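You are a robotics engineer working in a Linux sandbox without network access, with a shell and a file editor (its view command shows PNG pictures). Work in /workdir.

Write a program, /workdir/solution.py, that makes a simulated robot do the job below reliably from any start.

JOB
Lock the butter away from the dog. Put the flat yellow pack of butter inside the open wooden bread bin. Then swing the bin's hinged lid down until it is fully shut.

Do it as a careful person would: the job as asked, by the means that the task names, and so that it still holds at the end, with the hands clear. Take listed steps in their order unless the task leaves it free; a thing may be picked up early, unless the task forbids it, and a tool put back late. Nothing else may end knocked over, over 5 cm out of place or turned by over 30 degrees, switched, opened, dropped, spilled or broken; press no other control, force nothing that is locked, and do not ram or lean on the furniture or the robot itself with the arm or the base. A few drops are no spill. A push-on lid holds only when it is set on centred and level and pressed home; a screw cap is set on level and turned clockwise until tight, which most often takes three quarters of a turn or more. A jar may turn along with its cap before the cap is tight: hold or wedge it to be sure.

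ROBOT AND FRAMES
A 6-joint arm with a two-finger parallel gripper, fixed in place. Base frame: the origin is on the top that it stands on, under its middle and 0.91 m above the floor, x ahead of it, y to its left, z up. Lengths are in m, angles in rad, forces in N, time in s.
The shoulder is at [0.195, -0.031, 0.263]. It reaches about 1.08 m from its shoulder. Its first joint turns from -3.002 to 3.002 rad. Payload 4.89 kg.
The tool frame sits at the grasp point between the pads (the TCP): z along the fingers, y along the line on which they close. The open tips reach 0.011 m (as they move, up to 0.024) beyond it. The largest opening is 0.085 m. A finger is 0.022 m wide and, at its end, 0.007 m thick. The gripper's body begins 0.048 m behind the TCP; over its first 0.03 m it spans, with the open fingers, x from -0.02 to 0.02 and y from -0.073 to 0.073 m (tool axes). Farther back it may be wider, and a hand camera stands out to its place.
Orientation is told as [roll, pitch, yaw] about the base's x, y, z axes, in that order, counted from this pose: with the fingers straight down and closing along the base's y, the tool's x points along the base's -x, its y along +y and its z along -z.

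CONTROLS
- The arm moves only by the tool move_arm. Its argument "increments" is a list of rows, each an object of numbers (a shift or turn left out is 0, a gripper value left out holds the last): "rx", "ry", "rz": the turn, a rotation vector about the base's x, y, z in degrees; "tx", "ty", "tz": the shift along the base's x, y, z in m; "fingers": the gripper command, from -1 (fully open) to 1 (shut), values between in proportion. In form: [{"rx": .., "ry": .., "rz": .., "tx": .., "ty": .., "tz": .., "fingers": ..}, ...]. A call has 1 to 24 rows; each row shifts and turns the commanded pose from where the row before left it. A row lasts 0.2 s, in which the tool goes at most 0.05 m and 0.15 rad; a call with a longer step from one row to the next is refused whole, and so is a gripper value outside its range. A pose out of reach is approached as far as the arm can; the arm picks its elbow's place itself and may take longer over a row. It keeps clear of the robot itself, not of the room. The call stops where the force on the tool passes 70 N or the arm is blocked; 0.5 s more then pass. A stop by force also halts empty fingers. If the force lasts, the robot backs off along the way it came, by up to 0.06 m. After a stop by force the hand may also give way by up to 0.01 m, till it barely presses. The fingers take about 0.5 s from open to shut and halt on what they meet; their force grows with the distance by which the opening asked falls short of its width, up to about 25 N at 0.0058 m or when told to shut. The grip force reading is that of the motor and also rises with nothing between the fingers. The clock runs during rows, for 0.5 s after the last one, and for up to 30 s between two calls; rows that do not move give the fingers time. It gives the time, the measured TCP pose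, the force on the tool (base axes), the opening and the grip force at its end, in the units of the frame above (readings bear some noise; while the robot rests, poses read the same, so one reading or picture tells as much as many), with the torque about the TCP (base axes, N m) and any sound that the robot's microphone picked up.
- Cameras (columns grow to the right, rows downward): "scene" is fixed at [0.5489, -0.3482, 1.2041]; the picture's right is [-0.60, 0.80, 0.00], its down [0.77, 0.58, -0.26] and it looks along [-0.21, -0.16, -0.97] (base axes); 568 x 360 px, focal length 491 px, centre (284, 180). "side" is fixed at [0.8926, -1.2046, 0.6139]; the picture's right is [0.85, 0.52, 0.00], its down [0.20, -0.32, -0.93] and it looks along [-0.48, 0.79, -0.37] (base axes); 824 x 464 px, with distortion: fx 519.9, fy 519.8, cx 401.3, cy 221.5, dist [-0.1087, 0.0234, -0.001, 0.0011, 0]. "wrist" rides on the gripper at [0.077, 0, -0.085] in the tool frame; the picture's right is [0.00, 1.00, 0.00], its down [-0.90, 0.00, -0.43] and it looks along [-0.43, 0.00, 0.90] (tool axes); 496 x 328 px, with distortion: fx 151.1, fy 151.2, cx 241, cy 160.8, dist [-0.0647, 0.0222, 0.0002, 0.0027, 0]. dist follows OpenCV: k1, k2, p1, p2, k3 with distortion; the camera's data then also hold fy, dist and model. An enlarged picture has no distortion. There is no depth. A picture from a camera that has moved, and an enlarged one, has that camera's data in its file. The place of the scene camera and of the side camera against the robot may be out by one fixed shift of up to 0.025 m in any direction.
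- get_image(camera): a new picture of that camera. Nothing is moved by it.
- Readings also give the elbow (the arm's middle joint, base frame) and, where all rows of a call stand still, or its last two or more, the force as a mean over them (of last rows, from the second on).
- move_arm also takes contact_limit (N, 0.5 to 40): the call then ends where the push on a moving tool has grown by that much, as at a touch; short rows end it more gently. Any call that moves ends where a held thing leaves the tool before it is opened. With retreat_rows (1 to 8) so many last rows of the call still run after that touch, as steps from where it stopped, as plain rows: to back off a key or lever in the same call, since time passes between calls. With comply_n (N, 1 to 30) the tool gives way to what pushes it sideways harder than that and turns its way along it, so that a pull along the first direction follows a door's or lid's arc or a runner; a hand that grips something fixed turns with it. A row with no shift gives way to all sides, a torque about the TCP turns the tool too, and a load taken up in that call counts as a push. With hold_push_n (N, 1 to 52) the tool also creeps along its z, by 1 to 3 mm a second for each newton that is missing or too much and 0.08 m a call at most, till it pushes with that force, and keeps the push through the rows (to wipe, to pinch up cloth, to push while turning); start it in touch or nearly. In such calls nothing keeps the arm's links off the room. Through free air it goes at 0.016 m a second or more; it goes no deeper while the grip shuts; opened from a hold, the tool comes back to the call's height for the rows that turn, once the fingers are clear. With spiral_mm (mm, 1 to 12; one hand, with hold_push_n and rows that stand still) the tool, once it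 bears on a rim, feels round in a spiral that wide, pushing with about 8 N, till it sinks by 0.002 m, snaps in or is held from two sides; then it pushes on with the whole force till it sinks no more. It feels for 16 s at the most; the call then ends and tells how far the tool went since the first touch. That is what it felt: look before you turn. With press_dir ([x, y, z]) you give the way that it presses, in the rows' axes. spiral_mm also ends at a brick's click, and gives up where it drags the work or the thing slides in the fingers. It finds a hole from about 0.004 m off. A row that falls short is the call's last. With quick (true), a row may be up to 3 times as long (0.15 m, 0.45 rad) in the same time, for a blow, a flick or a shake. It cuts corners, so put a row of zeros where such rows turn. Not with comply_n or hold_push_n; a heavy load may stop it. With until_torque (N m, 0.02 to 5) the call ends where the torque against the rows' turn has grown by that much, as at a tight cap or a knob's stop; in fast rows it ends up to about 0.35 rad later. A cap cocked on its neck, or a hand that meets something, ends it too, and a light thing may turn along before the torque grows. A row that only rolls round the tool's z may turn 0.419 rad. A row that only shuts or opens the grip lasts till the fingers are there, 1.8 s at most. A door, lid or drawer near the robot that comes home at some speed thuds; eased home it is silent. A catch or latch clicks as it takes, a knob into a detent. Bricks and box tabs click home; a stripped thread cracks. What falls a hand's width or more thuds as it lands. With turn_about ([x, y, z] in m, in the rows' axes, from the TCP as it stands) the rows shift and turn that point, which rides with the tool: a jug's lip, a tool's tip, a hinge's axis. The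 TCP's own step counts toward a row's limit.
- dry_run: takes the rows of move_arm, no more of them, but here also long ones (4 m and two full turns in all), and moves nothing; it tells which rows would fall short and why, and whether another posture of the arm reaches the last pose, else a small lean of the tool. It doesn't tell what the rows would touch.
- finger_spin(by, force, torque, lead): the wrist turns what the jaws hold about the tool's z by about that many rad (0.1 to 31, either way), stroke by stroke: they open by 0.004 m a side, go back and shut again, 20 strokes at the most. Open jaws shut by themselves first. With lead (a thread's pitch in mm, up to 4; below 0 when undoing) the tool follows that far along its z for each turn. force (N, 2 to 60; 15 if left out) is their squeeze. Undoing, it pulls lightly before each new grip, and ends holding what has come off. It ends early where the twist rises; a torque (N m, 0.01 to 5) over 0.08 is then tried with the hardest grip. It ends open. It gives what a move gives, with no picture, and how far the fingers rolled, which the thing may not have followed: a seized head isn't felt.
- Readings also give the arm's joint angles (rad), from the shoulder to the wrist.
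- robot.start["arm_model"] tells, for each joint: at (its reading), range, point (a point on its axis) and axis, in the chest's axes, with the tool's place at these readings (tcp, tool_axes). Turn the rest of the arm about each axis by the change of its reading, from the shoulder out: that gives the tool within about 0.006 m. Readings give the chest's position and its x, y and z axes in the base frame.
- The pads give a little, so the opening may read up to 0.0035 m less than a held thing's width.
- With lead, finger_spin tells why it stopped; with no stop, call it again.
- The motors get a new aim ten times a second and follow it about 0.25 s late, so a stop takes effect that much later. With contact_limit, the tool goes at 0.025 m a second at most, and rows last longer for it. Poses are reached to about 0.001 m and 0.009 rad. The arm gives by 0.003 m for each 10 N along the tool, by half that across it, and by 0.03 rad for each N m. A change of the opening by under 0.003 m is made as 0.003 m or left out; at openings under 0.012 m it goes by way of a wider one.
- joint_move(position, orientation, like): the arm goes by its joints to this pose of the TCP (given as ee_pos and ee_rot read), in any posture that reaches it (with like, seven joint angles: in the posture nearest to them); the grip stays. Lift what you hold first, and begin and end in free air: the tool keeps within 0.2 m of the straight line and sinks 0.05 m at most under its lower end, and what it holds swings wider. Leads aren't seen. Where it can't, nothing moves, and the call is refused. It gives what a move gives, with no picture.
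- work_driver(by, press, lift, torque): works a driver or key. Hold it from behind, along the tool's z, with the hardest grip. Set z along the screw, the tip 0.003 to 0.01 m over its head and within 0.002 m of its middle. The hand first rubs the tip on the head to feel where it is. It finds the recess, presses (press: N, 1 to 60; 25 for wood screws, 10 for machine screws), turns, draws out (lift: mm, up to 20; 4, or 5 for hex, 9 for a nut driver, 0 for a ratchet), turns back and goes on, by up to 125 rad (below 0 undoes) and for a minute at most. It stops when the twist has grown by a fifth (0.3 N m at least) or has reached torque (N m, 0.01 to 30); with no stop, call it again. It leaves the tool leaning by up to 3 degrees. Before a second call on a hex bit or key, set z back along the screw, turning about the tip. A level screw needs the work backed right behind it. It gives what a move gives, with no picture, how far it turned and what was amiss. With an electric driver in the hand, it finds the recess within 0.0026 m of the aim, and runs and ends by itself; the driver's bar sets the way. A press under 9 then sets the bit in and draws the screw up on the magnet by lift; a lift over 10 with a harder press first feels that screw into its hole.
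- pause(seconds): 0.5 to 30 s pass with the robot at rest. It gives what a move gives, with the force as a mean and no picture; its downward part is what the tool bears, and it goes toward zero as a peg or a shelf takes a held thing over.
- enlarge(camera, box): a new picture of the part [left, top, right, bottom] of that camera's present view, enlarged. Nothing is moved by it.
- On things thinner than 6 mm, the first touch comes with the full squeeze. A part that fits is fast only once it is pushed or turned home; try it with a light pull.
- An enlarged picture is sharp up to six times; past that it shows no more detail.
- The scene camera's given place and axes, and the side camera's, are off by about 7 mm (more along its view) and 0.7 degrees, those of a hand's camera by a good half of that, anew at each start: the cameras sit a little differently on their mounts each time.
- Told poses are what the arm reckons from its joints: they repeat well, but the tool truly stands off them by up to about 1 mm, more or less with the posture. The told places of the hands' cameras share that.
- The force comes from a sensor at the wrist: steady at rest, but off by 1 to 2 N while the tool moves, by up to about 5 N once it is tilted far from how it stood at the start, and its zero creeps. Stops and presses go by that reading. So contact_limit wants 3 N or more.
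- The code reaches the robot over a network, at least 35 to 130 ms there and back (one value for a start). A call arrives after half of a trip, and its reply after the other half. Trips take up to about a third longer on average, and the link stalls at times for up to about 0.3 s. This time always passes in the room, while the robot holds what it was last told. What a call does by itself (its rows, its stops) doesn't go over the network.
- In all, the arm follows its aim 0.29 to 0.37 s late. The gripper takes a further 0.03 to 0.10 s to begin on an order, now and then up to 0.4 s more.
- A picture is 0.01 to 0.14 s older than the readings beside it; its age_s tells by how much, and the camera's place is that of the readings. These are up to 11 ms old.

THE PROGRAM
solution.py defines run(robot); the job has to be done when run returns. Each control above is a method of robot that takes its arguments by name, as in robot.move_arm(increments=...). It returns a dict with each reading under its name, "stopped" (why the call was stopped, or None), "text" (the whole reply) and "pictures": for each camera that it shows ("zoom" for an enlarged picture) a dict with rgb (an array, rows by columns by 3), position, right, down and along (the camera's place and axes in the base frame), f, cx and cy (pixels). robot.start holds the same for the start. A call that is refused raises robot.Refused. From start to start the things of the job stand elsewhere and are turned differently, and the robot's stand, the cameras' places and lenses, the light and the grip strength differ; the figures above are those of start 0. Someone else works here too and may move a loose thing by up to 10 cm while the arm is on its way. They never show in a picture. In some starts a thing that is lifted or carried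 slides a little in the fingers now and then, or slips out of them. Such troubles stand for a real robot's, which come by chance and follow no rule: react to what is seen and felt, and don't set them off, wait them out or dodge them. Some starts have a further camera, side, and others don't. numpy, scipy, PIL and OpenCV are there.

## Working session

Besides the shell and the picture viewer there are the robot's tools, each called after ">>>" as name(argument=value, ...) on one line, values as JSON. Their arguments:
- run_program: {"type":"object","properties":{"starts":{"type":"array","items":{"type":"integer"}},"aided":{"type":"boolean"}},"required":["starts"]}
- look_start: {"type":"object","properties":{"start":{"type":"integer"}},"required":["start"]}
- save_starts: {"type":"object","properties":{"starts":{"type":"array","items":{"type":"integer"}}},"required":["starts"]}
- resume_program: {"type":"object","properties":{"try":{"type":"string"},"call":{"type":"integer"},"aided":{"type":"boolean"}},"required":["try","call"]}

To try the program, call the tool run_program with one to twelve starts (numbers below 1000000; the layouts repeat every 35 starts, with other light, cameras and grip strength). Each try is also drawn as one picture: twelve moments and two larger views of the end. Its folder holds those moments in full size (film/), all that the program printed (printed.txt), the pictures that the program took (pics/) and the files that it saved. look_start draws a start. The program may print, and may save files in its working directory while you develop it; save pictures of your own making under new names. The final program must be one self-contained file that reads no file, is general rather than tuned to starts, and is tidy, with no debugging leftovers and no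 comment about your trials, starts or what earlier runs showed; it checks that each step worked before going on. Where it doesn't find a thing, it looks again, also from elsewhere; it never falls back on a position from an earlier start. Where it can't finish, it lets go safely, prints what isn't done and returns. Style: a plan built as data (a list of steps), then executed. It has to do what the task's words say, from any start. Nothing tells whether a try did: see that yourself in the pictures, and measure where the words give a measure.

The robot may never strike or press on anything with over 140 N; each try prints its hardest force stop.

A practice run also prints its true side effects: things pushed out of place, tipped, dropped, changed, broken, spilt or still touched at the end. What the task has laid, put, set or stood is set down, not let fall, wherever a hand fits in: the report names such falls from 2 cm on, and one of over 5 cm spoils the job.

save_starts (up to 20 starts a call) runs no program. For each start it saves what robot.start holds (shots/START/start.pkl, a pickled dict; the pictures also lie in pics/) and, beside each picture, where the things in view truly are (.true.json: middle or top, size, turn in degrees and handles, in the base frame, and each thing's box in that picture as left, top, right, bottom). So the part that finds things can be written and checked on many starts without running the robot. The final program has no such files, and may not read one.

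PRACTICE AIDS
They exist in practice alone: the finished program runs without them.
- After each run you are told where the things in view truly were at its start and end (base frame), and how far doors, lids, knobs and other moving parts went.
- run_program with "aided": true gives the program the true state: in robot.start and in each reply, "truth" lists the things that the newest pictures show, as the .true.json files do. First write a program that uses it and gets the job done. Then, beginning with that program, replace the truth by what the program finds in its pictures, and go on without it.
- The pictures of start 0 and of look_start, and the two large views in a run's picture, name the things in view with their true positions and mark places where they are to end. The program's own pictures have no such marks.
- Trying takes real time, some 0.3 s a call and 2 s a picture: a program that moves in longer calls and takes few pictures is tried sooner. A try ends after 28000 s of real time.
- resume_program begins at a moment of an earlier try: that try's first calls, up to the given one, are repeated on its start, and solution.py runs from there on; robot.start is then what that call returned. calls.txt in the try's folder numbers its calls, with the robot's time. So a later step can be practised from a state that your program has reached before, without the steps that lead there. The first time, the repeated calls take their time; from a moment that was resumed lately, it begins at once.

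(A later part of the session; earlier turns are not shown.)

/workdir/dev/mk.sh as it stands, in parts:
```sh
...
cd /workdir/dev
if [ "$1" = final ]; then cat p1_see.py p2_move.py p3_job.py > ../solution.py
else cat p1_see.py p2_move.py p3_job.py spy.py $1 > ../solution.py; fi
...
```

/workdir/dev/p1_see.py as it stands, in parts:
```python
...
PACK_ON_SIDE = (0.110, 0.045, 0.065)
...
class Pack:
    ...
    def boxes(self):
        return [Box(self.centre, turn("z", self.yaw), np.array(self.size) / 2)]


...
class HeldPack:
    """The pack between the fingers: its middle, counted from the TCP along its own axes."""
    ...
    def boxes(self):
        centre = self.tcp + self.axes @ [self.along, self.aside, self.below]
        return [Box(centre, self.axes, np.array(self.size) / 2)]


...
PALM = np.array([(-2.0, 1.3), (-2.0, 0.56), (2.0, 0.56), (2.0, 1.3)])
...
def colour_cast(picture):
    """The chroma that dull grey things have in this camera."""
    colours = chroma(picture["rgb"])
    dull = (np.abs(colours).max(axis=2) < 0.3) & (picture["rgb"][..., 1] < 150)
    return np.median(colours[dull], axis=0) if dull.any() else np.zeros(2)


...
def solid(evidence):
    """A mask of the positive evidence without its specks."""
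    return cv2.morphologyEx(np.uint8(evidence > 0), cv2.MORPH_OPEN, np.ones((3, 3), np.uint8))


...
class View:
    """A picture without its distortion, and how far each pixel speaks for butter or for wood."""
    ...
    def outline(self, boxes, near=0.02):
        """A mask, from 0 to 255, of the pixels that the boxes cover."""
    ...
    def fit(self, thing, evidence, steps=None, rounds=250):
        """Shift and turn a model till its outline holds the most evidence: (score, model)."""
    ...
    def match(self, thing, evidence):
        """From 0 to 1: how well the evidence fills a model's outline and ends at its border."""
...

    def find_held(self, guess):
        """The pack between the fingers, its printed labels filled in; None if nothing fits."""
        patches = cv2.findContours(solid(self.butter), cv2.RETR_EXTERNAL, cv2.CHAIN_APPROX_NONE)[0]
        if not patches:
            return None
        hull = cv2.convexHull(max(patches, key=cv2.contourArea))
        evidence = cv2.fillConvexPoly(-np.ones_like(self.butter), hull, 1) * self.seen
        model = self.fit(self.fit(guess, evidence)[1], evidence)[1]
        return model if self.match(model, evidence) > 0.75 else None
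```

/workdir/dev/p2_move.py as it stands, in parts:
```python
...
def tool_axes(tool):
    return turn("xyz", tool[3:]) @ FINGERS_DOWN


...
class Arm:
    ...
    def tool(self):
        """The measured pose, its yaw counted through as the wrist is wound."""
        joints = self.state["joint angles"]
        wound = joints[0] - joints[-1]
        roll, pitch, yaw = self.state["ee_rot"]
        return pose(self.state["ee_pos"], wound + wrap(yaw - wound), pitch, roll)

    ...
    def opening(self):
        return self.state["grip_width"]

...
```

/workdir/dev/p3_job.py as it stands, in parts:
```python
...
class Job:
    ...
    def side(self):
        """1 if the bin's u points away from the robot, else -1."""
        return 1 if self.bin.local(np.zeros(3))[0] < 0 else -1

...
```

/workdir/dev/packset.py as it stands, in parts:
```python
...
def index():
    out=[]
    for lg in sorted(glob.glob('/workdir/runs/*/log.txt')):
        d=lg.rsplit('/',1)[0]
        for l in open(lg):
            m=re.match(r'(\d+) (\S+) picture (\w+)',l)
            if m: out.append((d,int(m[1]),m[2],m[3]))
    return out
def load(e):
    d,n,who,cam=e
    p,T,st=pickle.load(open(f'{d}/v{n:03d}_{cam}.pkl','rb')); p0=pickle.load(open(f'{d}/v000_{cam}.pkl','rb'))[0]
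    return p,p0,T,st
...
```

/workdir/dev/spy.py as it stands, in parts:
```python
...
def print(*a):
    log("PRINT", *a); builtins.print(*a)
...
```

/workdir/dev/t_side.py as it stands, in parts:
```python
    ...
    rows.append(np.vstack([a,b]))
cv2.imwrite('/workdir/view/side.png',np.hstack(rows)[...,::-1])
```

>>> run_program(starts=[90,75,43,78,93,67], aided=true)

```text
start 90: the program ran to its end; ended at 191 s after 167 calls; force stops 0; side effects: none; picture: runs/039_start90/film.png
truly, at the start (base frame, m): salted butter box middle [0.388, -0.028, 0.023], turned -173.0 degrees; bread bin inside top [0.95, 0.04, 0.012], turned 0.0 degrees; bread bin lid middle [0.95, 0.125, 0.253], turned to 80.0 degrees (shut 0.0, open 88.0)
truly, at the end (base frame, m): salted butter box middle [0.493, -0.082, 0.033], turned 118.0 degrees; bread bin inside top [0.95, 0.04, 0.012], turned 0.0 degrees; bread bin lid middle [0.95, 0.125, 0.253], turned to 80.0 degrees (shut 0.0, open 88.0); bin liner roll middle [0.629, 0.226, 0.028], turned -32.0 degrees; pink measuring cup middle [0.5, 0.3, 0.024], turned 0.0 degrees; slice of bread middle [0.875, 0.039, 0.019]; garden notebook middle [0.318, 0.275, 0.004], turned 8.0 degrees
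truly, parts that move: bread bin lid turns from 0 (shut) to 88 (open) degrees: 80 at the start, 80 to 80 on the way, 80 at the end; spray trigger turns from 0 (shut) to 22 (open) degrees: -0 at the start, -0 to -0 on the way, -0 at the end; extractor wall switch turns from -9 (shut) to 9 (open) degrees: -9 at the start, -9 to -9 on the way, -9 at the end; soap plunger slides from 0 (shut) to 14 (open) mm: -0 at the start, -0 to -0 on the way, -0 at the end
drop at -0.2
Could not lay the pack into the bin: forced.
Could not grip the pack: the pack sits askew in the fingers.
Could not grip the pack: the pack sits askew in the fingers.
Could not grip the pack: the pack sits askew in the fingers.
Could not grip the pack: the pack sits askew in the fingers.
Could not grip the pack: the pack sits askew in the fingers.
Could not grip the pack: the pack sits askew in the fingers.
Not done: the butter is not in the bread bin, and the lid is not shut.

start 75: the program ran to its end; ended at 147 s after 88 calls; force stops 0; side effects: none; picture: runs/039_start75/film.png
truly, at the start (base frame, m): salted butter box middle [0.223, -0.511, 0.023], turned -177.0 degrees; bread bin inside top [0.629, -0.643, 0.012], turned -45.0 degrees; bread bin lid middle [0.689, -0.584, 0.253], turned to 80.0 degrees (shut 0.0, open 88.0)
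truly, at the end (base frame, m): salted butter box middle [0.624, -0.636, 0.047], turned -45.0 degrees; bread bin inside top [0.629, -0.643, 0.012], turned -45.0 degrees; bread bin lid middle [0.628, -0.645, 0.138], turned to -0.0 degrees (shut 0.0, open 88.0); spray trigger middle [0.65, -0.311, 0.213], turned to -0.0 degrees (shut 0.0, open 22.0); lavender stalk middle [0.732, -0.233, 0.314], turned -46.0 degrees; succulent tray middle [0.798, -0.324, 0.239], turned -45.0 degrees; red ribbon bow middle [0.678, -0.22, 0.235], turned -45.0 degrees; kitchen spray bottle middle [0.674, -0.334, 0.134], turned -45.0 degrees; bread bin middle [0.629, -0.643, 0.065], turned -45.0 degrees; slice of bread middle [0.576, -0.591, 0.019]; plant food dropper bottle middle [0.877, -0.354, 0.265], turned -45.0 degrees; white brush pot middle [0.75, -0.212, 0.263], turned -45.0 degrees; short lavender stalk middle [0.753, -0.195, 0.297], turned -45.0 degrees; black paint brush middle [0.766, -0.201, 0.301], turned -48.0 degrees; white ginger jar middle [0.841, -0.236, 0.293], turned -45.0 degrees; soap plunger middle [0.894, -0.548, 0.151], slid to -0.0 (shut 0.0, open 0.014)
truly, parts that move: bread bin lid turns from 0 (shut) to 88 (open) degrees: 80 at the start, -0 to 80 on the way, -0 at the end; spray trigger turns from 0 (shut) to 22 (open) degrees: -0 at the start, -0 to -0 on the way, -0 at the end; left cupboard right door turns from 0 (shut) to 100 (open) degrees: 0 at the start, 0 to 0 on the way, 0 at the end; soap plunger slides from 0 (shut) to 14 (open) mm: -0 at the start, -0 to -0 on the way, -0 at the end; extractor wall switch turns from -9 (shut) to 9 (open) degrees: -9 at the start, -9 to -9 on the way, -9 at the end
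drop at -0.198
Could not lay the pack into the bin: forced.
Could not make room to grip the pack: the arm fell short of its goal.
Done: the butter is in the bread bin and the lid is shut.

start 43: the program ran to its end; ended at 183 s after 119 calls; force stops 0; side effects: none; picture: runs/039_start43/film.png
truly, at the start (base frame, m): salted butter box middle [0.304, 0.153, 0.023], turned -110.0 degrees; bread bin inside top [0.608, 0.594, 0.012], turned 45.0 degrees; bread bin lid middle [0.548, 0.654, 0.253], turned to 80.0 degrees (shut 0.0, open 88.0)
truly, at the end (base frame, m): salted butter box middle [0.596, 0.587, 0.047], turned -134.0 degrees; bread bin inside top [0.608, 0.594, 0.012], turned 45.0 degrees; bread bin lid middle [0.609, 0.593, 0.138], turned to -0.0 degrees (shut 0.0, open 88.0); spray trigger middle [0.276, 0.615, 0.213], turned to -0.0 degrees (shut 0.0, open 22.0); lavender stalk middle [0.198, 0.697, 0.314], turned 44.0 degrees; succulent tray middle [0.289, 0.762, 0.239], turned 45.0 degrees; red ribbon bow middle [0.185, 0.643, 0.235], turned 45.0 degrees; kitchen spray bottle middle [0.299, 0.638, 0.134], turned 45.0 degrees; bread bin middle [0.608, 0.594, 0.065], turned 45.0 degrees; slice of bread middle [0.556, 0.54, 0.019]; white brush pot middle [0.177, 0.714, 0.263], turned 45.0 degrees; plant food dropper bottle middle [0.318, 0.841, 0.265], turned 45.0 degrees; short lavender stalk middle [0.159, 0.718, 0.297], turned 45.0 degrees; black paint brush middle [0.166, 0.731, 0.301], turned 42.0 degrees; white ginger jar middle [0.201, 0.806, 0.293], turned 45.0 degrees
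truly, parts that move: bread bin lid turns from 0 (shut) to 88 (open) degrees: 80 at the start, -0 to 80 on the way, -0 at the end; spray trigger turns from 0 (shut) to 22 (open) degrees: -0 at the start, -0 to -0 on the way, -0 at the end; soap plunger slides from 0 (shut) to 14 (open) mm: -0 at the start, -0 to -0 on the way, -0 at the end; left cupboard right door turns from 0 (shut) to 100 (open) degrees: 0 at the start, 0 to 0 on the way, 0 at the end; window top drawer slides from 0 (shut) to 420 (open) mm: 0 at the start, 0 to 0 on the way, 0 at the end; window second drawer slides from 0 (shut) to 420 (open) mm: 0 at the start, 0 to 0 on the way, 0 at the end
Could not make room to grip the pack: the arm fell short of its goal.
drop at -0.17
Could not lay the pack into the bin: forced.
Done: the butter is in the bread bin and the lid is shut.

start 78: the program ran to its end; ended at 178 s after 118 calls; force stops 0; side effects: none; picture: runs/039_start78/film.png
truly, at the start (base frame, m): salted butter box middle [0.304, 0.153, 0.023], turned -110.0 degrees; bread bin inside top [0.608, 0.594, 0.012], turned 45.0 degrees; bread bin lid middle [0.548, 0.654, 0.253], turned to 80.0 degrees (shut 0.0, open 88.0); lavender stalk middle [0.198, 0.697, 0.314], turned 44.0 degrees; extractor wall switch middle [-0.113, 0.355, 0.174], turned to -9.0 degrees (shut -9.0, open 9.0); short lavender stalk middle [0.159, 0.718, 0.297], turned 45.0 degrees; red ribbon bow middle [0.185, 0.643, 0.235], turned 45.0 degrees; black paint brush middle [0.166, 0.731, 0.301], turned 42.0 degrees
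truly, at the end (base frame, m): bread bin inside top [0.608, 0.594, 0.012], turned 45.0 degrees; bread bin lid middle [0.609, 0.593, 0.138], turned to -0.0 degrees (shut 0.0, open 88.0); spray trigger middle [0.275, 0.615, 0.213], turned to -0.0 degrees (shut 0.0, open 22.0); lavender stalk middle [0.198, 0.697, 0.314], turned 44.0 degrees; succulent tray middle [0.288, 0.762, 0.239], turned 45.0 degrees; red ribbon bow middle [0.185, 0.643, 0.235], turned 45.0 degrees; kitchen spray bottle middle [0.299, 0.639, 0.134], turned 45.0 degrees; bread bin middle [0.608, 0.594, 0.065], turned 45.0 degrees; slice of bread middle [0.556, 0.54, 0.019]; plant food dropper bottle middle [0.318, 0.841, 0.265], turned 45.0 degrees; white brush pot middle [0.177, 0.714, 0.263], turned 45.0 degrees; short lavender stalk middle [0.159, 0.718, 0.297], turned 45.0 degrees; black paint brush middle [0.166, 0.731, 0.301], turned 42.0 degrees; white ginger jar middle [0.201, 0.806, 0.293], turned 45.0 degrees; soap plunger middle [0.513, 0.859, 0.151], slid to -0.0 (shut 0.0, open 0.014); slice of bread middle [0.651, 0.636, 0.019]
truly, parts that move: bread bin lid turns from 0 (shut) to 88 (open) degrees: 80 at the start, -0 to 80 on the way, -0 at the end; extractor wall switch turns from -9 (shut) to 9 (open) degrees: -9 at the start, -9 to -9 on the way, -9 at the end; soap plunger slides from 0 (shut) to 14 (open) mm: -0 at the start, -0 to -0 on the way, -0 at the end; spray trigger turns from 0 (shut) to 22 (open) degrees: -0 at the start, -0 to -0 on the way, -0 at the end
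drop at -0.202
Could not lay the pack into the bin: forced.
Could not make room to grip the pack: the arm fell short of its goal.
Done: the butter is in the bread bin and the lid is shut.

start 93: the program ran to its end; ended at 144 s after 86 calls; force stops 0; side effects: none; picture: runs/039_start93/film.png
truly, at the start (base frame, m): salted butter box middle [0.207, -0.421, 0.023], turned 168.0 degrees; bread bin inside top [0.63, -0.643, 0.012], turned -45.0 degrees; bread bin lid middle [0.689, -0.583, 0.253], turned to 80.0 degrees (shut 0.0, open 88.0)
truly, at the end (base frame, m): salted butter box middle [0.63, -0.629, 0.047], turned -45.0 degrees; bread bin lid middle [0.628, -0.644, 0.138], turned to -0.0 degrees (shut 0.0, open 88.0); spray trigger middle [0.65, -0.311, 0.213], turned to -0.0 degrees (shut 0.0, open 22.0); lavender stalk middle [0.732, -0.233, 0.314], turned -46.0 degrees; succulent tray middle [0.798, -0.324, 0.239], turned -45.0 degrees; red ribbon bow middle [0.678, -0.22, 0.235], turned -45.0 degrees; kitchen spray bottle middle [0.674, -0.334, 0.134], turned -45.0 degrees; bread bin middle [0.63, -0.643, 0.065], turned -45.0 degrees; white brush pot middle [0.75, -0.212, 0.263], turned -45.0 degrees; plant food dropper bottle middle [0.877, -0.353, 0.265], turned -45.0 degrees; short lavender stalk middle [0.753, -0.194, 0.297], turned -45.0 degrees; black paint brush middle [0.766, -0.201, 0.301], turned -48.0 degrees; white ginger jar middle [0.842, -0.236, 0.293], turned -45.0 degrees; soap plunger middle [0.894, -0.548, 0.151], slid to -0.0 (shut 0.0, open 0.014)
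truly, parts that move: bread bin lid turns from 0 (shut) to 88 (open) degrees: 80 at the start, -0 to 80 on the way, -0 at the end; spray trigger turns from 0 (shut) to 22 (open) degrees: -0 at the start, -0 to -0 on the way, -0 at the end; soap plunger slides from 0 (shut) to 14 (open) mm: -0 at the start, -0 to -0 on the way, -0 at the end; left cupboard right door turns from 0 (shut) to 100 (open) degrees: 0 at the start, 0 to 0 on the way, 0 at the end; window top drawer slides from 0 (shut) to 420 (open) mm: 0 at the start, 0 to 0 on the way, 0 at the end; window second drawer slides from 0 (shut) to 420 (open) mm: 0 at the start, 0 to 0 on the way, 0 at the end
drop at -0.195
Could not lay the pack into the bin: forced.
Could not make room to grip the pack: the arm fell short of its goal.
Done: the butter is in the bread bin and the lid is shut.

start 67: the program ran to its end; ended at 157 s after 96 calls; force stops 0; side effects: none; picture: runs/039_start67/film.png
truly, at the start (base frame, m): salted butter box middle [0.267, -0.504, 0.023], turned 172.0 degrees; bread bin inside top [0.594, -0.608, 0.012], turned -45.0 degrees; bread bin lid middle [0.654, -0.548, 0.253], turned to 80.0 degrees (shut 0.0, open 88.0); spray trigger middle [0.615, -0.275, 0.213], turned to -0.0 degrees (shut 0.0, open 22.0); lavender stalk middle [0.697, -0.197, 0.314], turned -46.0 degrees; red ribbon bow middle [0.643, -0.184, 0.235], turned -45.0 degrees
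truly, at the end (base frame, m): salted butter box middle [0.589, -0.6, 0.057], turned 135.0 degrees; bread bin lid middle [0.593, -0.609, 0.138], turned to -0.0 degrees (shut 0.0, open 88.0); spray trigger middle [0.615, -0.275, 0.213], turned to -0.0 degrees (shut 0.0, open 22.0); lavender stalk middle [0.697, -0.197, 0.314], turned -46.0 degrees; succulent tray middle [0.762, -0.288, 0.239], turned -45.0 degrees; red ribbon bow middle [0.643, -0.184, 0.235], turned -45.0 degrees; kitchen spray bottle middle [0.639, -0.299, 0.134], turned -45.0 degrees; bread bin middle [0.594, -0.608, 0.065], turned -45.0 degrees; slice of bread middle [0.541, -0.556, 0.019]; plant food dropper bottle middle [0.842, -0.318, 0.265], turned -45.0 degrees; white brush pot middle [0.714, -0.176, 0.263], turned -45.0 degrees; short lavender stalk middle [0.718, -0.159, 0.297], turned -45.0 degrees; black paint brush middle [0.731, -0.166, 0.301], turned -48.0 degrees; white ginger jar middle [0.806, -0.2, 0.293], turned -45.0 degrees; soap plunger middle [0.859, -0.513, 0.151], slid to -0.0 (shut 0.0, open 0.014)
truly, parts that move: bread bin lid turns from 0 (shut) to 88 (open) degrees: 80 at the start, -0 to 80 on the way, -0 at the end; spray trigger turns from 0 (shut) to 22 (open) degrees: -0 at the start, -0 to -0 on the way, -0 at the end; soap plunger slides from 0 (shut) to 14 (open) mm: -0 at the start, -0 to -0 on the way, -0 at the end; left cupboard right door turns from 0 (shut) to 100 (open) degrees: 0 at the start, 0 to 0 on the way, 0 at the end; window top drawer slides from 0 (shut) to 420 (open) mm: 0 at the start, 0 to 0 on the way, 0 at the end
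drop at -0.192
Could not lay the pack into the bin: forced.
Done: the butter is in the bread bin and the lid is shut.
```

```bash
cd /workdir; grep -n "see_held picture\|SEE held\|grip move\|SEE pack" runs/039_start90/log.txt | cut -d: -f2- | cut -c1-170 | sed -n '14,40p'; echo; grep -B12 -m1 -A8 "fell short" runs/039_start43/log.txt | cut -c1-230; echo;  grep -B5 -m1 -A3 "fell short" runs/039_start75/log.txt | cut -c1-230;
```

```text
  SEE pack None
  SEE pack 0.7145 -0.0953 yaw -2.2 match 0.78 h 0.045 foot 0.0 ERR -36.8 -19.7 60.8
  SEE pack 0.7419 -0.0867 yaw 132.1 match 0.62 h 0.065 foot 0.0 ERR -0.5 14.0 15.1
  SEE pack 0.7605 -0.0745 yaw 117.8 match 0.82 h 0.045 foot 0.0 ERR -1.8 -8.7 0.8
  SEE pack 0.7605 -0.0733 yaw 118.4 match 0.81 h 0.045 foot 0.0 ERR -0.8 -9.3 1.4
  SEE pack 0.4857 -0.0903 yaw 124.6 match 0.46 h 0.045 foot 0.0 ERR 0.1 23.4 7.6
  SEE pack 0.5011 -0.0824 yaw 118.9 match 0.57 h 0.065 foot 0.0 ERR -2.9 6.0 1.9
  SEE pack 0.5049 -0.0815 yaw 117.3 match 0.62 h 0.065 foot 0.0 ERR -3.9 2.2 0.3
59 grip move_ 3 t 69.7 [0.505, -0.0817, 0.114] [0.0, 0.0, -1.09] F [-0.3, 0.0, 0.3] w 0.0853 B [0.505, -0.077, 0.033] 117.0 tilt 90 lid 80.0
60 grip move_ 2 t 73.1 [0.5048, -0.0814, 0.0455] [0.0, 0.0, -1.09] F [-0.2, 0.1, 0.3] w 0.0853 B [0.505, -0.077, 0.033] 117.0 tilt 90 rel [ 4  2 13] lid 80.0
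61 grip move_ 3 t 74.7 [0.5046, -0.0813, 0.0455] [0.01, 0.0, -1.09] F [-0.8, -0.3, 0.1] w 0.0447 B [0.503, -0.078, 0.033] 117.0 tilt 90 rel [ 4  0 13] lid 80.0
62 see_held picture wrist
  SEE held None
  SEE pack None
  SEE pack 0.4707 -0.0687 yaw 91.2 match 0.83 h 0.045 foot 0.0 ERR 10.0 32.1 -25.8
  SEE pack 0.5003 -0.0823 yaw 117.4 match 0.68 h 0.065 foot 0.0 ERR -2.6 4.3 0.4
  SEE pack 0.4923 -0.0954 yaw 92.3 match 0.50 h 0.045 foot 0.0 ERR -16.9 11.4 -24.7
  SEE pack 0.5021 -0.0783 yaw 119.4 match 0.62 h 0.065 foot 0.0 ERR 0.2 1.0 2.4
  SEE pack 0.5027 -0.0813 yaw 117.8 match 0.67 h 0.065 foot 0.0 ERR -2.8 1.8 0.8
84 grip move_ 3 t 94.9 [0.5027, -0.0818, 0.1151] [-0.0, 0.0, -1.09] F [-0.7, 0.2, 0.3] w 0.0853 B [0.503, -0.078, 0.033] 117.0 tilt 90 lid 80.0
85 grip move_ 2 t 98.3 [0.5027, -0.0812, 0.0454] [-0.0, 0.0, -1.09] F [-0.5, 0.2, 0.9] w 0.0853 B [0.503, -0.078, 0.033] 117.0 tilt 90 rel [ 3  2 12] lid 80.0
86 grip move_ 3 t 100.0 [0.5025, -0.0811, 0.0457] [-0.0, -0.0, -1.09] F [-0.5, 0.1, 0.1] w 0.0447 B [0.501, -0.078, 0.033] 118.0 tilt 90 rel [ 3  0 13] lid 80.0
87 see_held picture wrist
  SEE held None
  SEE pack None
  SEE pack 0.4689 -0.0703 yaw 91.4 match 0.84 h 0.045 foot 0.0 ERR 8.5 31.9 -26.6
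  SEE pack 0.4991 -0.0831 yaw 118.3 match 0.71 h 0.065 foot 0.0 ERR -3.6 4.1 0.3

11 line_up move_ 21 t 12.7 [0.3021, 0.1433, 0.1415] [-0.0, -0.5, 2.37] F [-1.3, 0.0, -1.0] w 0.0851 B [0.304, 0.153, 0.023] -110.0 tilt 0 lid 80.0
12 line_up picture wrist
  SEE pack 0.3003 0.1523 yaw 68.1 match 0.92 h 0.045 foot 0.0 ERR -2.0 3.2 -1.9
13 best_grasp would fall short: row 7 (row 7: the arm would meet the robot's body; short by 0.012 m and 0.0 rad; no clear po
14 best_grasp would fall short: row 3, 4, 5, 6, 7, 8, 9, 10, 11 (row 3: the arm would meet the robot's body; short by 0.005 
15 best_drag would fall short: row 3, 4, 5, 6, 7 (row 3: the arm would meet the robot's body; short by 0.004 m and 0.75 rad
17 make_room move_ 3 t 14.8 [0.3056, 0.1473, 0.1406] [0.0, -0.5, 2.36] F [-1.5, -1.0, -1.0] w 0.0851 B [0.304, 0.153, 0.023] -110.0 tilt 0 lid 80.0
18 make_room move_ 3 t 16.8 [0.3056, 0.1473, 0.1405] [0.0, -0.5, 2.36] F [-1.6, -1.0, -1.3] w 0.0 B [0.304, 0.153, 0.023] -110.0 tilt 0 lid 80.0
19 make_room move_ 24 t 22.6 [0.3063, 0.1475, 0.0692] [0.0, -0.5, 2.36] F [-0.9, -0.5, -1.0] w 0.0 B [0.285, 0.092, 0.023] -112.0 tilt 0 lid 80.0 stopped in row 24: the force on the tool changed by as much as was asked
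20 make_room move_ 1 t 23.6 [0.3065, 0.1476, 0.0674] [0.0, -0.5, 2.36] F [-0.9, -0.4, -0.7] w 0.0 B [0.285, 0.091, 0.023] -112.0 tilt 0 lid 80.0
21 make_room move_ 24 t 29.2 [0.404, 0.2476, 0.026] [0.0, -0.5, 2.36] F [-4.6, -5.8, 8.4] w 0.0 B [0.285, 0.091, 0.023] -112.0 tilt 0 lid 80.0
22 make_room move_ 5 t 30.9 [0.4245, 0.2687, 0.0263] [0.0, -0.5, 2.37] F [-4.7, -4.5, 7.2] w 0.0 B [0.285, 0.091, 0.023] -112.0 tilt 0 lid 80.0
PRINT Could not make room to grip the pack: the arm fell short of its goal.
23 free_hand pause 0 t 32.1 [0.4245, 0.2687, 0.0263] [0.0, -0.5, 2.37] F [-4.5, -4.6, 7.6] w 0.0 B [0.285, 0.091, 0.023] -112.0 tilt 0 lid 80.0
24 free_hand move_ 2 t 33.2 [0.4246, 0.2697, 0.0938] [-0.0, -0.5, 2.37] F [-1.3, -0.3, -1.6] w 0.0 B [0.285, 0.091, 0.023] -112.0 tilt 0 lid 80.0
25 free_hand move_ 3 t 35.2 [0.4248, 0.2696, 0.094] [-0.0, -0.51, 2.37] F [-1.0, 0.2, -1.9] w 0.0851 B [0.285, 0.091, 0.023] -112.0 tilt 0 lid 80.0
26 measure_bin move_ 17 t 39.4 [0.4915, 0.4973, 0.4192] [0.0, -0.3, 0.8] F [0.2, -0.1, -0.3] w 0.0851 B [0.285, 0.091, 0.023] -112.0 tilt 0 lid 80.0
27 measure_bin picture wrist
  SEE bin 0.6046 0.5982 yaw 45.7 match 0.96 lid 78.9 ERR 0.6 5.3 0.7
28 places_for_pack picture scene
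  SEE pack 0.2808 0.0981 yaw 67.5 match 0.93 h 0.045 foot 0.0 ERR 5.0 6.6 -0.5

40 make_room move_ 24 t 50.9 [0.449, -0.51, 0.1362] [0.0, -0.5, -0.77] F [-0.2, 0.0, 3.4] w 0.0 B [0.452, -0.51, 0.055] 111.0 tilt 90 lid 80.0
41 make_room move_ 24 t 52.0 [0.449, -0.51, 0.1362] [0.0, -0.5, -0.77] F [0.1, -0.6, 1.3] w 0.0 B [0.452, -0.51, 0.055] -48.0 tilt 90 lid 80.0 stopped in row 2: the force on the tool changed by as much as was asked
42 make_room move_ 1 t 52.9 [0.4489, -0.51, 0.1362] [0.0, -0.5, -0.77] F [-1.0, 0.9, 7.0] w 0.0 B [0.452, -0.51, 0.055] 117.0 tilt 90 lid 80.0
43 make_room move_ 24 t 58.5 [0.3457, -0.4088, 0.0992] [0.0, -0.5, -0.77] F [0.4, -0.8, 0.4] w 0.0 B [0.396, -0.457, 0.023] -43.0 tilt 180 lid 80.0
44 make_room move_ 12 t 61.7 [0.2937, -0.3587, 0.0659] [0.0, -0.5, -0.77] F [0.4, -0.4, -0.3] w 0.0 B [0.396, -0.457, 0.023] -43.0 tilt 180 lid 80.0
PRINT Could not make room to grip the pack: the arm fell short of its goal.
45 free_hand pause 0 t 62.8 [0.2938, -0.3587, 0.0659] [0.0, -0.5, -0.77] F [0.0, -1.0, 0.2] w 0.0 B [0.396, -0.457, 0.023] -43.0 tilt 180 lid 80.0
46 free_hand move_ 2 t 64.0 [0.2943, -0.3577, 0.1353] [0.0, -0.5, -0.77] F [0.6, -0.5, -0.2] w 0.0 B [0.396, -0.457, 0.023] -43.0 tilt 180 lid 80.0
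47 free_hand move_ 3 t 66.0 [0.2942, -0.3578, 0.1355] [0.0, -0.5, -0.77] F [0.0, -0.3, -0.5] w 0.0851 B [0.396, -0.457, 0.023] -43.0 tilt 180 lid 80.0
```

```bash
cd /workdir/dev; cat > t_held5.py <<'E'
import pickle,sys,numpy as np,cv2,packset
exec(open('p1_see.py').read()+open('p2_move.py').read())
rows=[]
for e in packset.index():
    if e[2]!='see_held' or int(e[0].split('/')[-1][:3])<34: continue
    p,p0,T,st=packset.load(e)
    if abs(st['grip_width']-0.045)>0.007: continue
    v=View(p,colour_cast(p0),PALM); tool=np.array([*st['ee_pos'],*st['ee_rot']])
    g=HeldPack(tool[:3],tool_axes(tool),PACK_ON_SIDE,below=0.0125)
    patches = cv2.findContours(solid(v.butter), cv2.RETR_EXTERNAL, cv2.CHAIN_APPROX_NONE)[0]
    hull = cv2.convexHull(max(patches, key=cv2.contourArea))
    ev = cv2.fillConvexPoly(-np.ones_like(v.butter), hull, 1) * v.seen
    m=v.fit(v.fit(g,ev)[1],ev)[1]; rel=(np.array(T['salted butter box']['centre'])-tool[:3])@tool_axes(tool)
    print(e[0][-12:],e[1],'%.2f'%v.match(m,ev),np.round([m.along*1e3,m.aside*1e3,m.below*1e3]),np.round(rel*1e3))
    if not rows or rows[-1][0]!=e[0]:
        b=cv2.cvtColor(np.uint8((ev+1)*127),cv2.COLOR_GRAY2RGB); cv2.drawContours(b,cv2.findContours(np.uint8(v.outline(m.boxes())>127),cv2.RETR_EXTERNAL,cv2.CHAIN_APPROX_NONE)[0],-1,(255,0,0),1)
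        rows.append((e[0],np.vstack([p['rgb'],b])))
cv2.imwrite('/workdir/view/side.png',np.hstack([r[1] for r in rows])[...,::-1])
E
python3 t_held5.py
```

```text
/037_start90 54 0.91 [ 1.  1. 17.] [ 3. -0. 12.]
/037_start90 56 0.91 [ 0.  1. 18.] [ 3. -0. 13.]
/037_start90 58 0.91 [-1.  2. 18.] [ 3.  0. 12.]
/037_start90 60 0.92 [-0.  2. 18.] [ 3. -0. 12.]
/039_start67 67 0.78 [-2. -7. 33.] [ 7. -1. 12.]
/039_start67 69 0.78 [-3. -7. 32.] [ 7.  0. 13.]
/039_start67 71 0.91 [-1. -3. 18.] [ 6. -0. 13.]
/039_start67 73 0.92 [-1. -4. 19.] [ 6.  1. 14.]
/039_start90 62 0.70 [-1. -8. 35.] [ 4.  0. 13.]
/039_start90 87 0.73 [ -8. -17.  72.] [ 3. -0. 13.]
/039_start90 106 0.69 [-2. -8. 36.] [ 4.  0. 13.]
/039_start90 125 0.70 [-1. -8. 32.] [ 4.  0. 11.]
/039_start90 144 0.70 [-1. -8. 34.] [ 4.  0. 12.]
/039_start90 163 0.70 [-1. -7. 34.] [ 4.  0. 12.]
```

View /workdir/view/side.png

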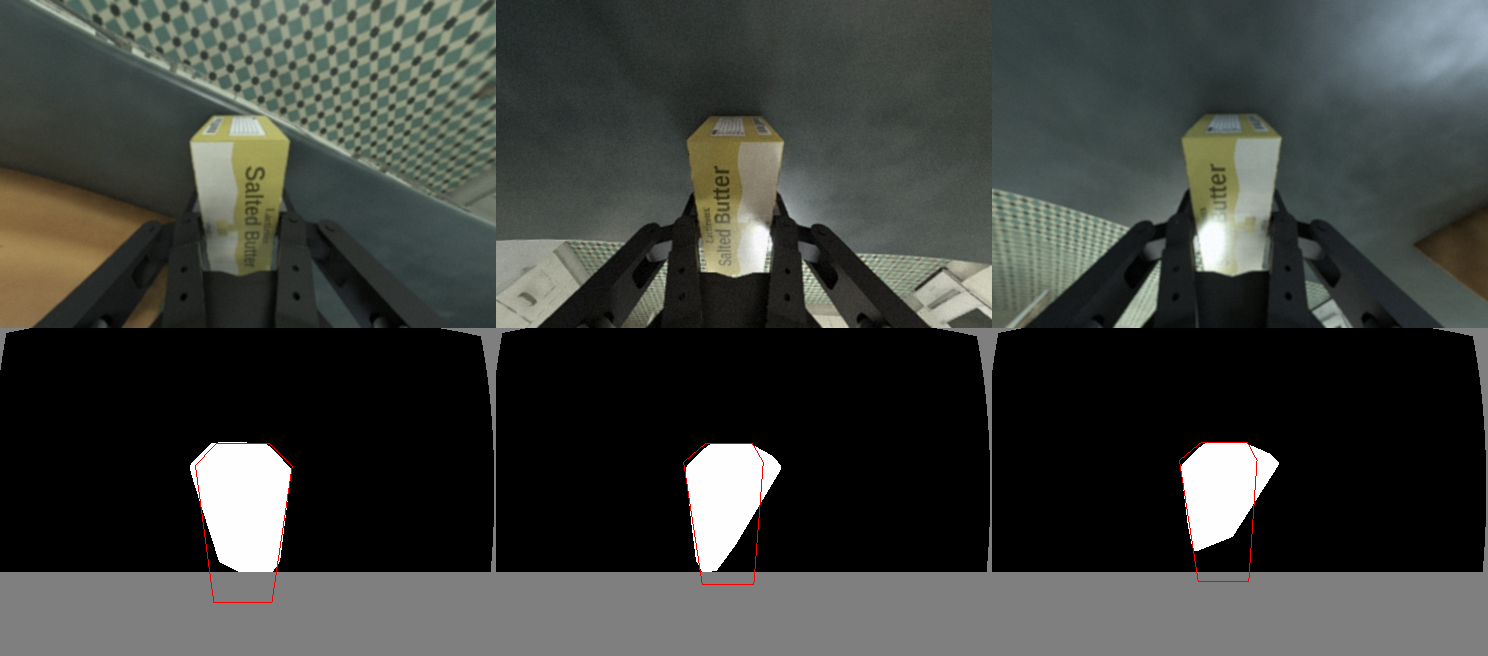

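```bash
cd /workdir/dev; cp p1_see.py old/p1_v4a.py; python3 - <<'E'
s=open('p1_see.py').read()
old=s[s.index("    def find_held(self, guess):"):]
new='''    def find_held(self, guess):
        """The pack between the fingers, or None; its outline is symmetric, its labels are not."""
        patches = cv2.findContours(solid(self.butter), cv2.RETR_EXTERNAL, cv2.CHAIN_APPROX_NONE)[0]
        if not patches:
            return None
        border = max(patches, key=cv2.contourArea)[:, 0]
        mirrored = border * [-1, 1] + [border[:, 0].min() + border[:, 0].max(), 0]
        hull = cv2.convexHull(np.int32([*border, *mirrored]))
        evidence = cv2.fillConvexPoly(-np.ones_like(self.butter), hull, 1) * self.seen
        model = self.fit(self.fit(guess, evidence)[1], evidence)[1]
        return model if self.match(model, evidence) > 0.75 else None
'''
open('p1_see.py','w').write(s.replace(old,new))
t=open('t_held5.py').read()
t=t.replace("hull = cv2.convexHull(max(patches, key=cv2.contourArea))","border = max(patches, key=cv2.contourArea)[:, 0]; mirrored = border * [-1, 1] + [border[:, 0].min() + border[:, 0].max(), 0]; hull = cv2.convexHull(np.int32([*border, *mirrored]))")
open('t_held5.py','w').write(t)
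E
python3 t_held5.py; cat evalheld.py; python3 evalheld.py old/p1_v4a.py 15 1 1.7;  python3 evalheld.py p1_see.py 15 1 1.7
```

```text
/037_start90 54 0.98 [ 2. -0. 12.] [ 3. -0. 12.]
/037_start90 56 0.98 [ 1. -1. 12.] [ 3. -0. 13.]
/037_start90 58 0.97 [ 0. -0. 11.] [ 3.  0. 12.]
/037_start90 60 0.98 [ 1. -0. 12.] [ 3. -0. 12.]
/039_start67 67 0.98 [ 1. -1. 16.] [ 7. -1. 12.]
/039_start67 69 0.98 [ 1. -1. 16.] [ 7.  0. 13.]
/039_start67 71 0.98 [ 0. -1. 13.] [ 6. -0. 13.]
/039_start67 73 0.98 [ 2. -2. 14.] [ 6.  1. 14.]
/039_start90 62 0.85 [ 3. -1. 15.] [ 4.  0. 13.]
/039_start90 87 0.84 [ 2. -1. 15.] [ 3. -0. 13.]
/039_start90 106 0.84 [ 2. -1. 15.] [ 4.  0. 13.]
/039_start90 125 0.86 [ 2. -1. 13.] [ 4.  0. 11.]
/039_start90 144 0.85 [ 3. -1. 15.] [ 4.  0. 12.]
/039_start90 163 0.85 [ 3. -0. 13.] [ 4.  0. 12.]
import sys,importlib.util,pickle,numpy as np,cv2
from multiprocessing import Pool
import packset
spec=importlib.util.spec_from_file_location('m',sys.argv[1]); M=importlib.util.module_from_spec(spec); sys.modules['m']=M; spec.loader.exec_module(M)
def one(a):
    e,g=a; cv2.setNumThreads(1)
    p,p0,T,st=packset.load(e); t=T.get('salted butter box')
    if not t or abs(st['grip_width']-0.065)>0.007: return []
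    ax=M.turn('xyz',st['ee_rot'])@np.diag([-1.,1,-1]); rel=(np.array(t['centre'])-st['ee_pos'])@ax*1e3
    p=dict(p); p['rgb']=np.uint8(np.clip(p['rgb']*g,0,255)); v=M.View(p,M.colour_cast(p0),M.PALM)
    m=v.find_held(M.HeldPack(np.array(st['ee_pos']),ax,M.PACK_FLAT,below=0.0025))
    return [('held',e,g,[999,999,999,0,0] if m is None else [*(np.array([m.along,m.aside,m.below])*1e3-rel),1,0])]
if __name__=='__main__':
    I=[e for e in packset.index() if int(e[0].split('/')[-1][:3])>=int(sys.argv[2]) and e[2]=='see_held']
    R=[r for rs in Pool(2).map(one,[(e,float(g)) for g in sys.argv[3:] for e in I],8) for r in rs]
    pickle.dump(R,open('evalpack.pkl','wb')); np.set_printoptions(precision=1,suppress=True,linewidth=200)
    for g in map(float,sys.argv[3:]):
        A=np.array([r[3] for r in R if r[2]==g]); G=A[A[:,3]>0][:,:3]
        print(g,len(A),'found',len(G),'mean',G.mean(0),'sd',G.std(0),'max',np.abs(G).max(0))
1.0 402 found 402 mean [-0.8 -0.7 -0.5] sd [2.7 2.2 3.8] max [12.7  6.5 11.1]
1.7 402 found 402 mean [-0.1 -0.8 -1. ] sd [5.7 2.3 3.9] max [35.9  6.7 11. ]
1.0 402 found 402 mean [-0.3 -0.7 -1.4] sd [2.7 2.5 3.9] max [12.2  7.3 10.7]
1.7 402 found 402 mean [ 0.9 -0.9 -2.2] sd [7.  2.5 4. ] max [38.5  7.3 12.2]
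```

```bash
cd /workdir/dev; cat > t_cons.py <<'E'
import pickle,numpy as np,collections
R=pickle.load(open('evalpack.pkl','rb'))
for g in sorted({r[2] for r in R}):
    D=collections.defaultdict(list)
    for k,e,gg,er in R:
        if gg==g: D[e[0]].append(er[:3])
    dev=np.concatenate([np.array(v)-np.median(v,0) for v in D.values()]); A=np.array([r[3] for r in R if r[2]==g])
    print(g,'within-run sd',dev.std(0).round(2),'max',np.abs(dev).max(0).round(1),'along>20:',int((np.abs(A[:,0])>20).sum()),'>27:',int((np.abs(A[:,0])>27).sum()))
E
python3 evalheld.py old/p1_v4a.py 15 0.7 1 1.3 1.7 >/dev/null; python3 t_cons.py; python3 evalheld.py p1_see.py 15 0.7 1 1.3 1.7 > /dev/null; python3 t_cons.py
```

```text
0.7 within-run sd [0.7  0.47 0.82] max [3.6 1.9 6.1] along>20: 0 >27: 0
1.0 within-run sd [0.71 0.5  0.95] max [3.6 2.  6.4] along>20: 0 >27: 0
1.3 within-run sd [2.54 0.51 1.06] max [28.9  2.   6.7] along>20: 2 >27: 2
1.7 within-run sd [5.   0.61 1.31] max [34.7  5.1  9.6] along>20: 8 >27: 7
0.7 within-run sd [0.79 0.43 1.09] max [3.7 1.7 9.5] along>20: 0 >27: 0
1.0 within-run sd [0.81 0.44 1.2 ] max [3.8 1.6 9.8] along>20: 0 >27: 0
1.3 within-run sd [3.59 0.51 1.3 ] max [28.6  3.3 10.2] along>20: 6 >27: 3
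1.7 within-run sd [6.35 0.63 1.41] max [37.5  4.3  9.9] along>20: 13 >27: 11
```

```bash
cd /workdir/dev; python3 - <<'E'
s=open('p1_see.py').read()
old=s[s.index("    def find_held(self, guess):"):]
new='''    def find_held(self, guess):
        """The pack between the fingers, its printed labels filled in; None if nothing fits."""
        patches = cv2.findContours(solid(self.butter), cv2.RETR_EXTERNAL, cv2.CHAIN_APPROX_NONE)[0]
        if not patches:
            return None
        border = max(patches, key=cv2.contourArea)[:, 0]
        if guess.size == PACK_ON_SIDE:      # one half is a white label: mirror the other
            twice_middle = border[:, 0].min() + border[:, 0].max()
            border = np.int32([*border, *(border * [-1, 1] + [twice_middle, 0])])
        hull = cv2.convexHull(border)
        evidence = cv2.fillConvexPoly(-np.ones_like(self.butter), hull, 1) * self.seen
        model = self.fit(self.fit(guess, evidence)[1], evidence)[1]
        return model if self.match(model, evidence) > 0.75 else None
'''
open('p1_see.py','w').write(s.replace(old,new))
E
python3 evalheld.py p1_see.py 15 1.3 1.7; python3 - <<'E'
import pickle,numpy as np,cv2,packset
from p1_see import *
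R=pickle.load(open('evalpack.pkl','rb')); ims=[]
for k,e,g,er in R:
    if abs(er[0])>14:
        print(e[0][-14:],e[1],g,np.round(er[:3]))
        p,p0,T,st=packset.load(e); p=dict(p); p['rgb']=np.uint8(np.clip(p['rgb']*g,0,255)); v=View(p,colour_cast(p0),PALM)
        ims.append(np.vstack([p['rgb'],cv2.cvtColor(np.uint8((v.butter+1)*127),cv2.COLOR_GRAY2RGB)]))
ims=ims[:2]+ims[3::3][:2]
cv2.imwrite('/workdir/view/side.png',np.hstack(ims)[...,::-1])
E
```

```text
1.3 402 found 402 mean [-0.6 -0.7 -0.8] sd [3.6 2.3 3.9] max [29.6  6.5 11. ]
1.7 402 found 402 mean [-0.1 -0.8 -1. ] sd [5.7 2.3 3.9] max [35.9  6.7 11. ]
/036_start2000 45 1.3 [-30.  -1.  -2.]
/036_start2000 47 1.3 [-30.   0.   0.]
uns/015_start3 43 1.7 [32. -3.  2.]
ns/020_start10 24 1.7 [26.  4.  8.]
ns/020_start15 21 1.7 [17.  4. -5.]
ns/020_start17 21 1.7 [35. -2.  2.]
ns/022_start27 24 1.7 [18. -0. -6.]
ns/024_start27 43 1.7 [14.  1. -6.]
ns/024_start32 52 1.7 [30.  0. -4.]
s/029_start113 41 1.7 [27.  0. -1.]
uns/031_start3 44 1.7 [31. -3.  1.]
/034_start3008 27 1.7 [16.  0.  4.]
/036_start2000 45 1.7 [-36.  -2.  -2.]
/036_start2000 47 1.7 [-36.   0.  -0.]
```

View /workdir/view/side.png

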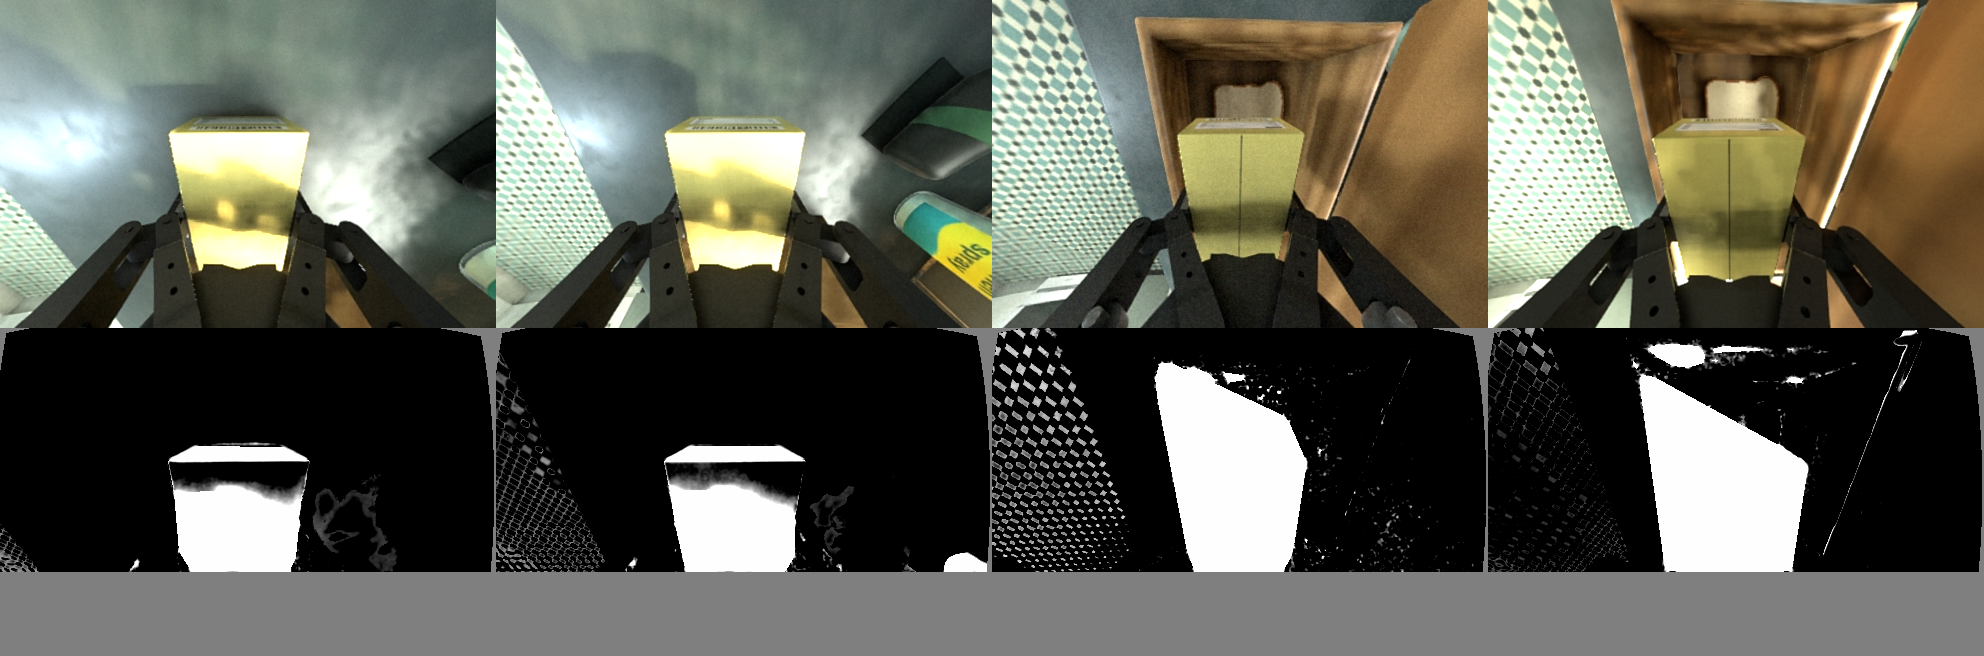

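```bash
cd /workdir/dev; python3 evalheld.py old/p1_v3.py 15 0.7 1 1.3 1.7; python3 t_cons.py; diff <(sed -n '/^def chroma/,/def on_level/p' old/p1_v3.py) <(sed -n '/^def chroma/,/def on_level/p' p1_see.py)
```

```text
0.7 402 found 402 mean [-1.4 -0.7  0.1] sd [2.9 2.2 3.7] max [14.1  6.3 11.2]
1.0 402 found 402 mean [-1.  -0.7 -0.2] sd [2.8 2.2 3.8] max [12.9  6.2 11.1]
1.3 402 found 402 mean [-1.  -0.7 -0.5] sd [3.5 2.2 3.8] max [30.5  6.2 11. ]
1.7 402 found 402 mean [-1.  -0.7 -0.7] sd [4.3 2.2 3.8] max [37.1  6.3 11. ]
0.7 within-run sd [0.97 0.43 0.6 ] max [6.  1.8 4.2] along>20: 0 >27: 0
1.0 within-run sd [0.89 0.45 0.72] max [5.5 1.7 4.1] along>20: 0 >27: 0
1.3 within-run sd [2.24 0.48 0.81] max [29.4  1.8  5.2] along>20: 2 >27: 2
1.7 within-run sd [3.38 0.57 1.08] max [35.9  4.9  9.6] along>20: 3 >27: 2
24a25,32
> def with_labels(evidence):
>     """A mask of the positive patches, the printed labels within their outlines filled in."""
>     mask = cv2.morphologyEx(np.uint8(evidence > 0), cv2.MORPH_CLOSE, np.ones((5, 5), np.uint8))
>     for patch in cv2.findContours(mask, cv2.RETR_EXTERNAL, cv2.CHAIN_APPROX_SIMPLE)[0]:
>         cv2.fillConvexPoly(mask, cv2.convexHull(patch), 1)
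>     return cv2.erode(mask, np.ones((3, 3), np.uint8)) > 0
> 
> 
49,50c57,60
<         self.butter = np.float32(yellowness(red, yellow, washed_out) * self.seen)
<         self.wood = np.float32(np.clip(wood, -1, 1) * self.seen * (yellowness(red, yellow) < 0))
---
>         surely_butter = with_labels(yellowness(red, yellow) * self.seen)
>         butter = np.where(surely_butter, 1.0, yellowness(red, yellow, washed_out))
>         self.butter = np.float32(butter * self.seen)
>         self.wood = np.float32(np.clip(wood, -1, 1) * self.seen * ~surely_butter)
```

```bash
cd /workdir/dev; cp p1_see.py old/p1_v4b.py; python3 - <<'E'
s=open('p1_see.py').read()
old=s[s.index("        patches = cv2.findContours(solid(self.butter), cv2.RETR_EXTERNAL, cv2.CHAIN_APPROX_NONE)[0]"):s.index("        if guess.size == PACK_ON_SIDE")]
new='''        expected = self.outline(guess.boxes())
        patches = cv2.findContours(solid(self.butter), cv2.RETR_EXTERNAL, cv2.CHAIN_APPROX_NONE)[0]
        patches = [patch[:, 0] for patch in patches if cv2.contourArea(patch) > 100
                   and expected[patch[:, 0, 1], patch[:, 0, 0]].any()]
        if not patches:
            return None
        border = np.vstack(patches)
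'''
a=s.replace(old,new); open('old/t_a.py','w').write(a)
old2='''    mask = cv2.morphologyEx(np.uint8(evidence > 0), cv2.MORPH_CLOSE, np.ones((5, 5), np.uint8))
'''
new2='''    _, index, stats, _ = cv2.connectedComponentsWithStats(np.uint8(evidence > 0))
    mask = np.uint8((evidence > 0) & (stats[index, cv2.CC_STAT_AREA] > 25))
    mask = cv2.morphologyEx(mask, cv2.MORPH_CLOSE, np.ones((5, 5), np.uint8))
'''
assert old2 in a
open('old/t_b.py','w').write(a.replace(old2,new2))
E
for f in t_a t_b; do python3 evalheld.py old/$f.py 15 0.7 1 1.3 1.7; python3 t_cons.py; done
```

```text
0.7 402 found 402 mean [-0.9 -0.7 -0.1] sd [2.7 2.2 3.8] max [12.7  6.4 11.2]
1.0 402 found 402 mean [-0.8 -0.7 -0.5] sd [2.7 2.2 3.8] max [12.7  6.5 11.1]
1.3 402 found 402 mean [-0.4 -0.7 -0.8] sd [3.  2.3 3.9] max [13.8  6.5 11. ]
1.7 402 found 402 mean [ 0.1 -0.8 -1. ] sd [5.1 2.3 3.9] max [35.2  6.7 11. ]
0.7 within-run sd [0.7  0.47 0.82] max [3.6 1.9 6.1] along>20: 0 >27: 0
1.0 within-run sd [0.71 0.5  0.95] max [3.6 2.  6.4] along>20: 0 >27: 0
1.3 within-run sd [1.5  0.51 1.05] max [13.8  2.   6.7] along>20: 0 >27: 0
1.7 within-run sd [4.34 0.56 1.21] max [33.5  2.1  7.6] along>20: 6 >27: 5
0.7 402 found 402 mean [-0.9 -0.7 -0. ] sd [2.7 2.2 3.8] max [12.7  6.4 11.2]
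1.0 402 found 402 mean [-0.8 -0.7 -0.4] sd [2.7 2.2 3.8] max [12.6  6.5 11.1]
1.3 402 found 402 mean [-0.6 -0.7 -0.6] sd [2.8 2.2 3.9] max [12.6  6.5 11. ]
1.7 402 found 402 mean [-0.2 -0.8 -0.9] sd [4.3 2.3 3.9] max [29.   6.7 11. ]
0.7 within-run sd [0.7  0.45 0.78] max [3.5 1.9 6.5] along>20: 0 >27: 0
1.0 within-run sd [0.7  0.48 0.87] max [3.5 2.  6.2] along>20: 0 >27: 0
1.3 within-run sd [0.98 0.5  0.98] max [10.2  2.   6.2] along>20: 0 >27: 0
1.7 within-run sd [3.38 0.54 1.11] max [29.7  2.   7.8] along>20: 4 >27: 2
```

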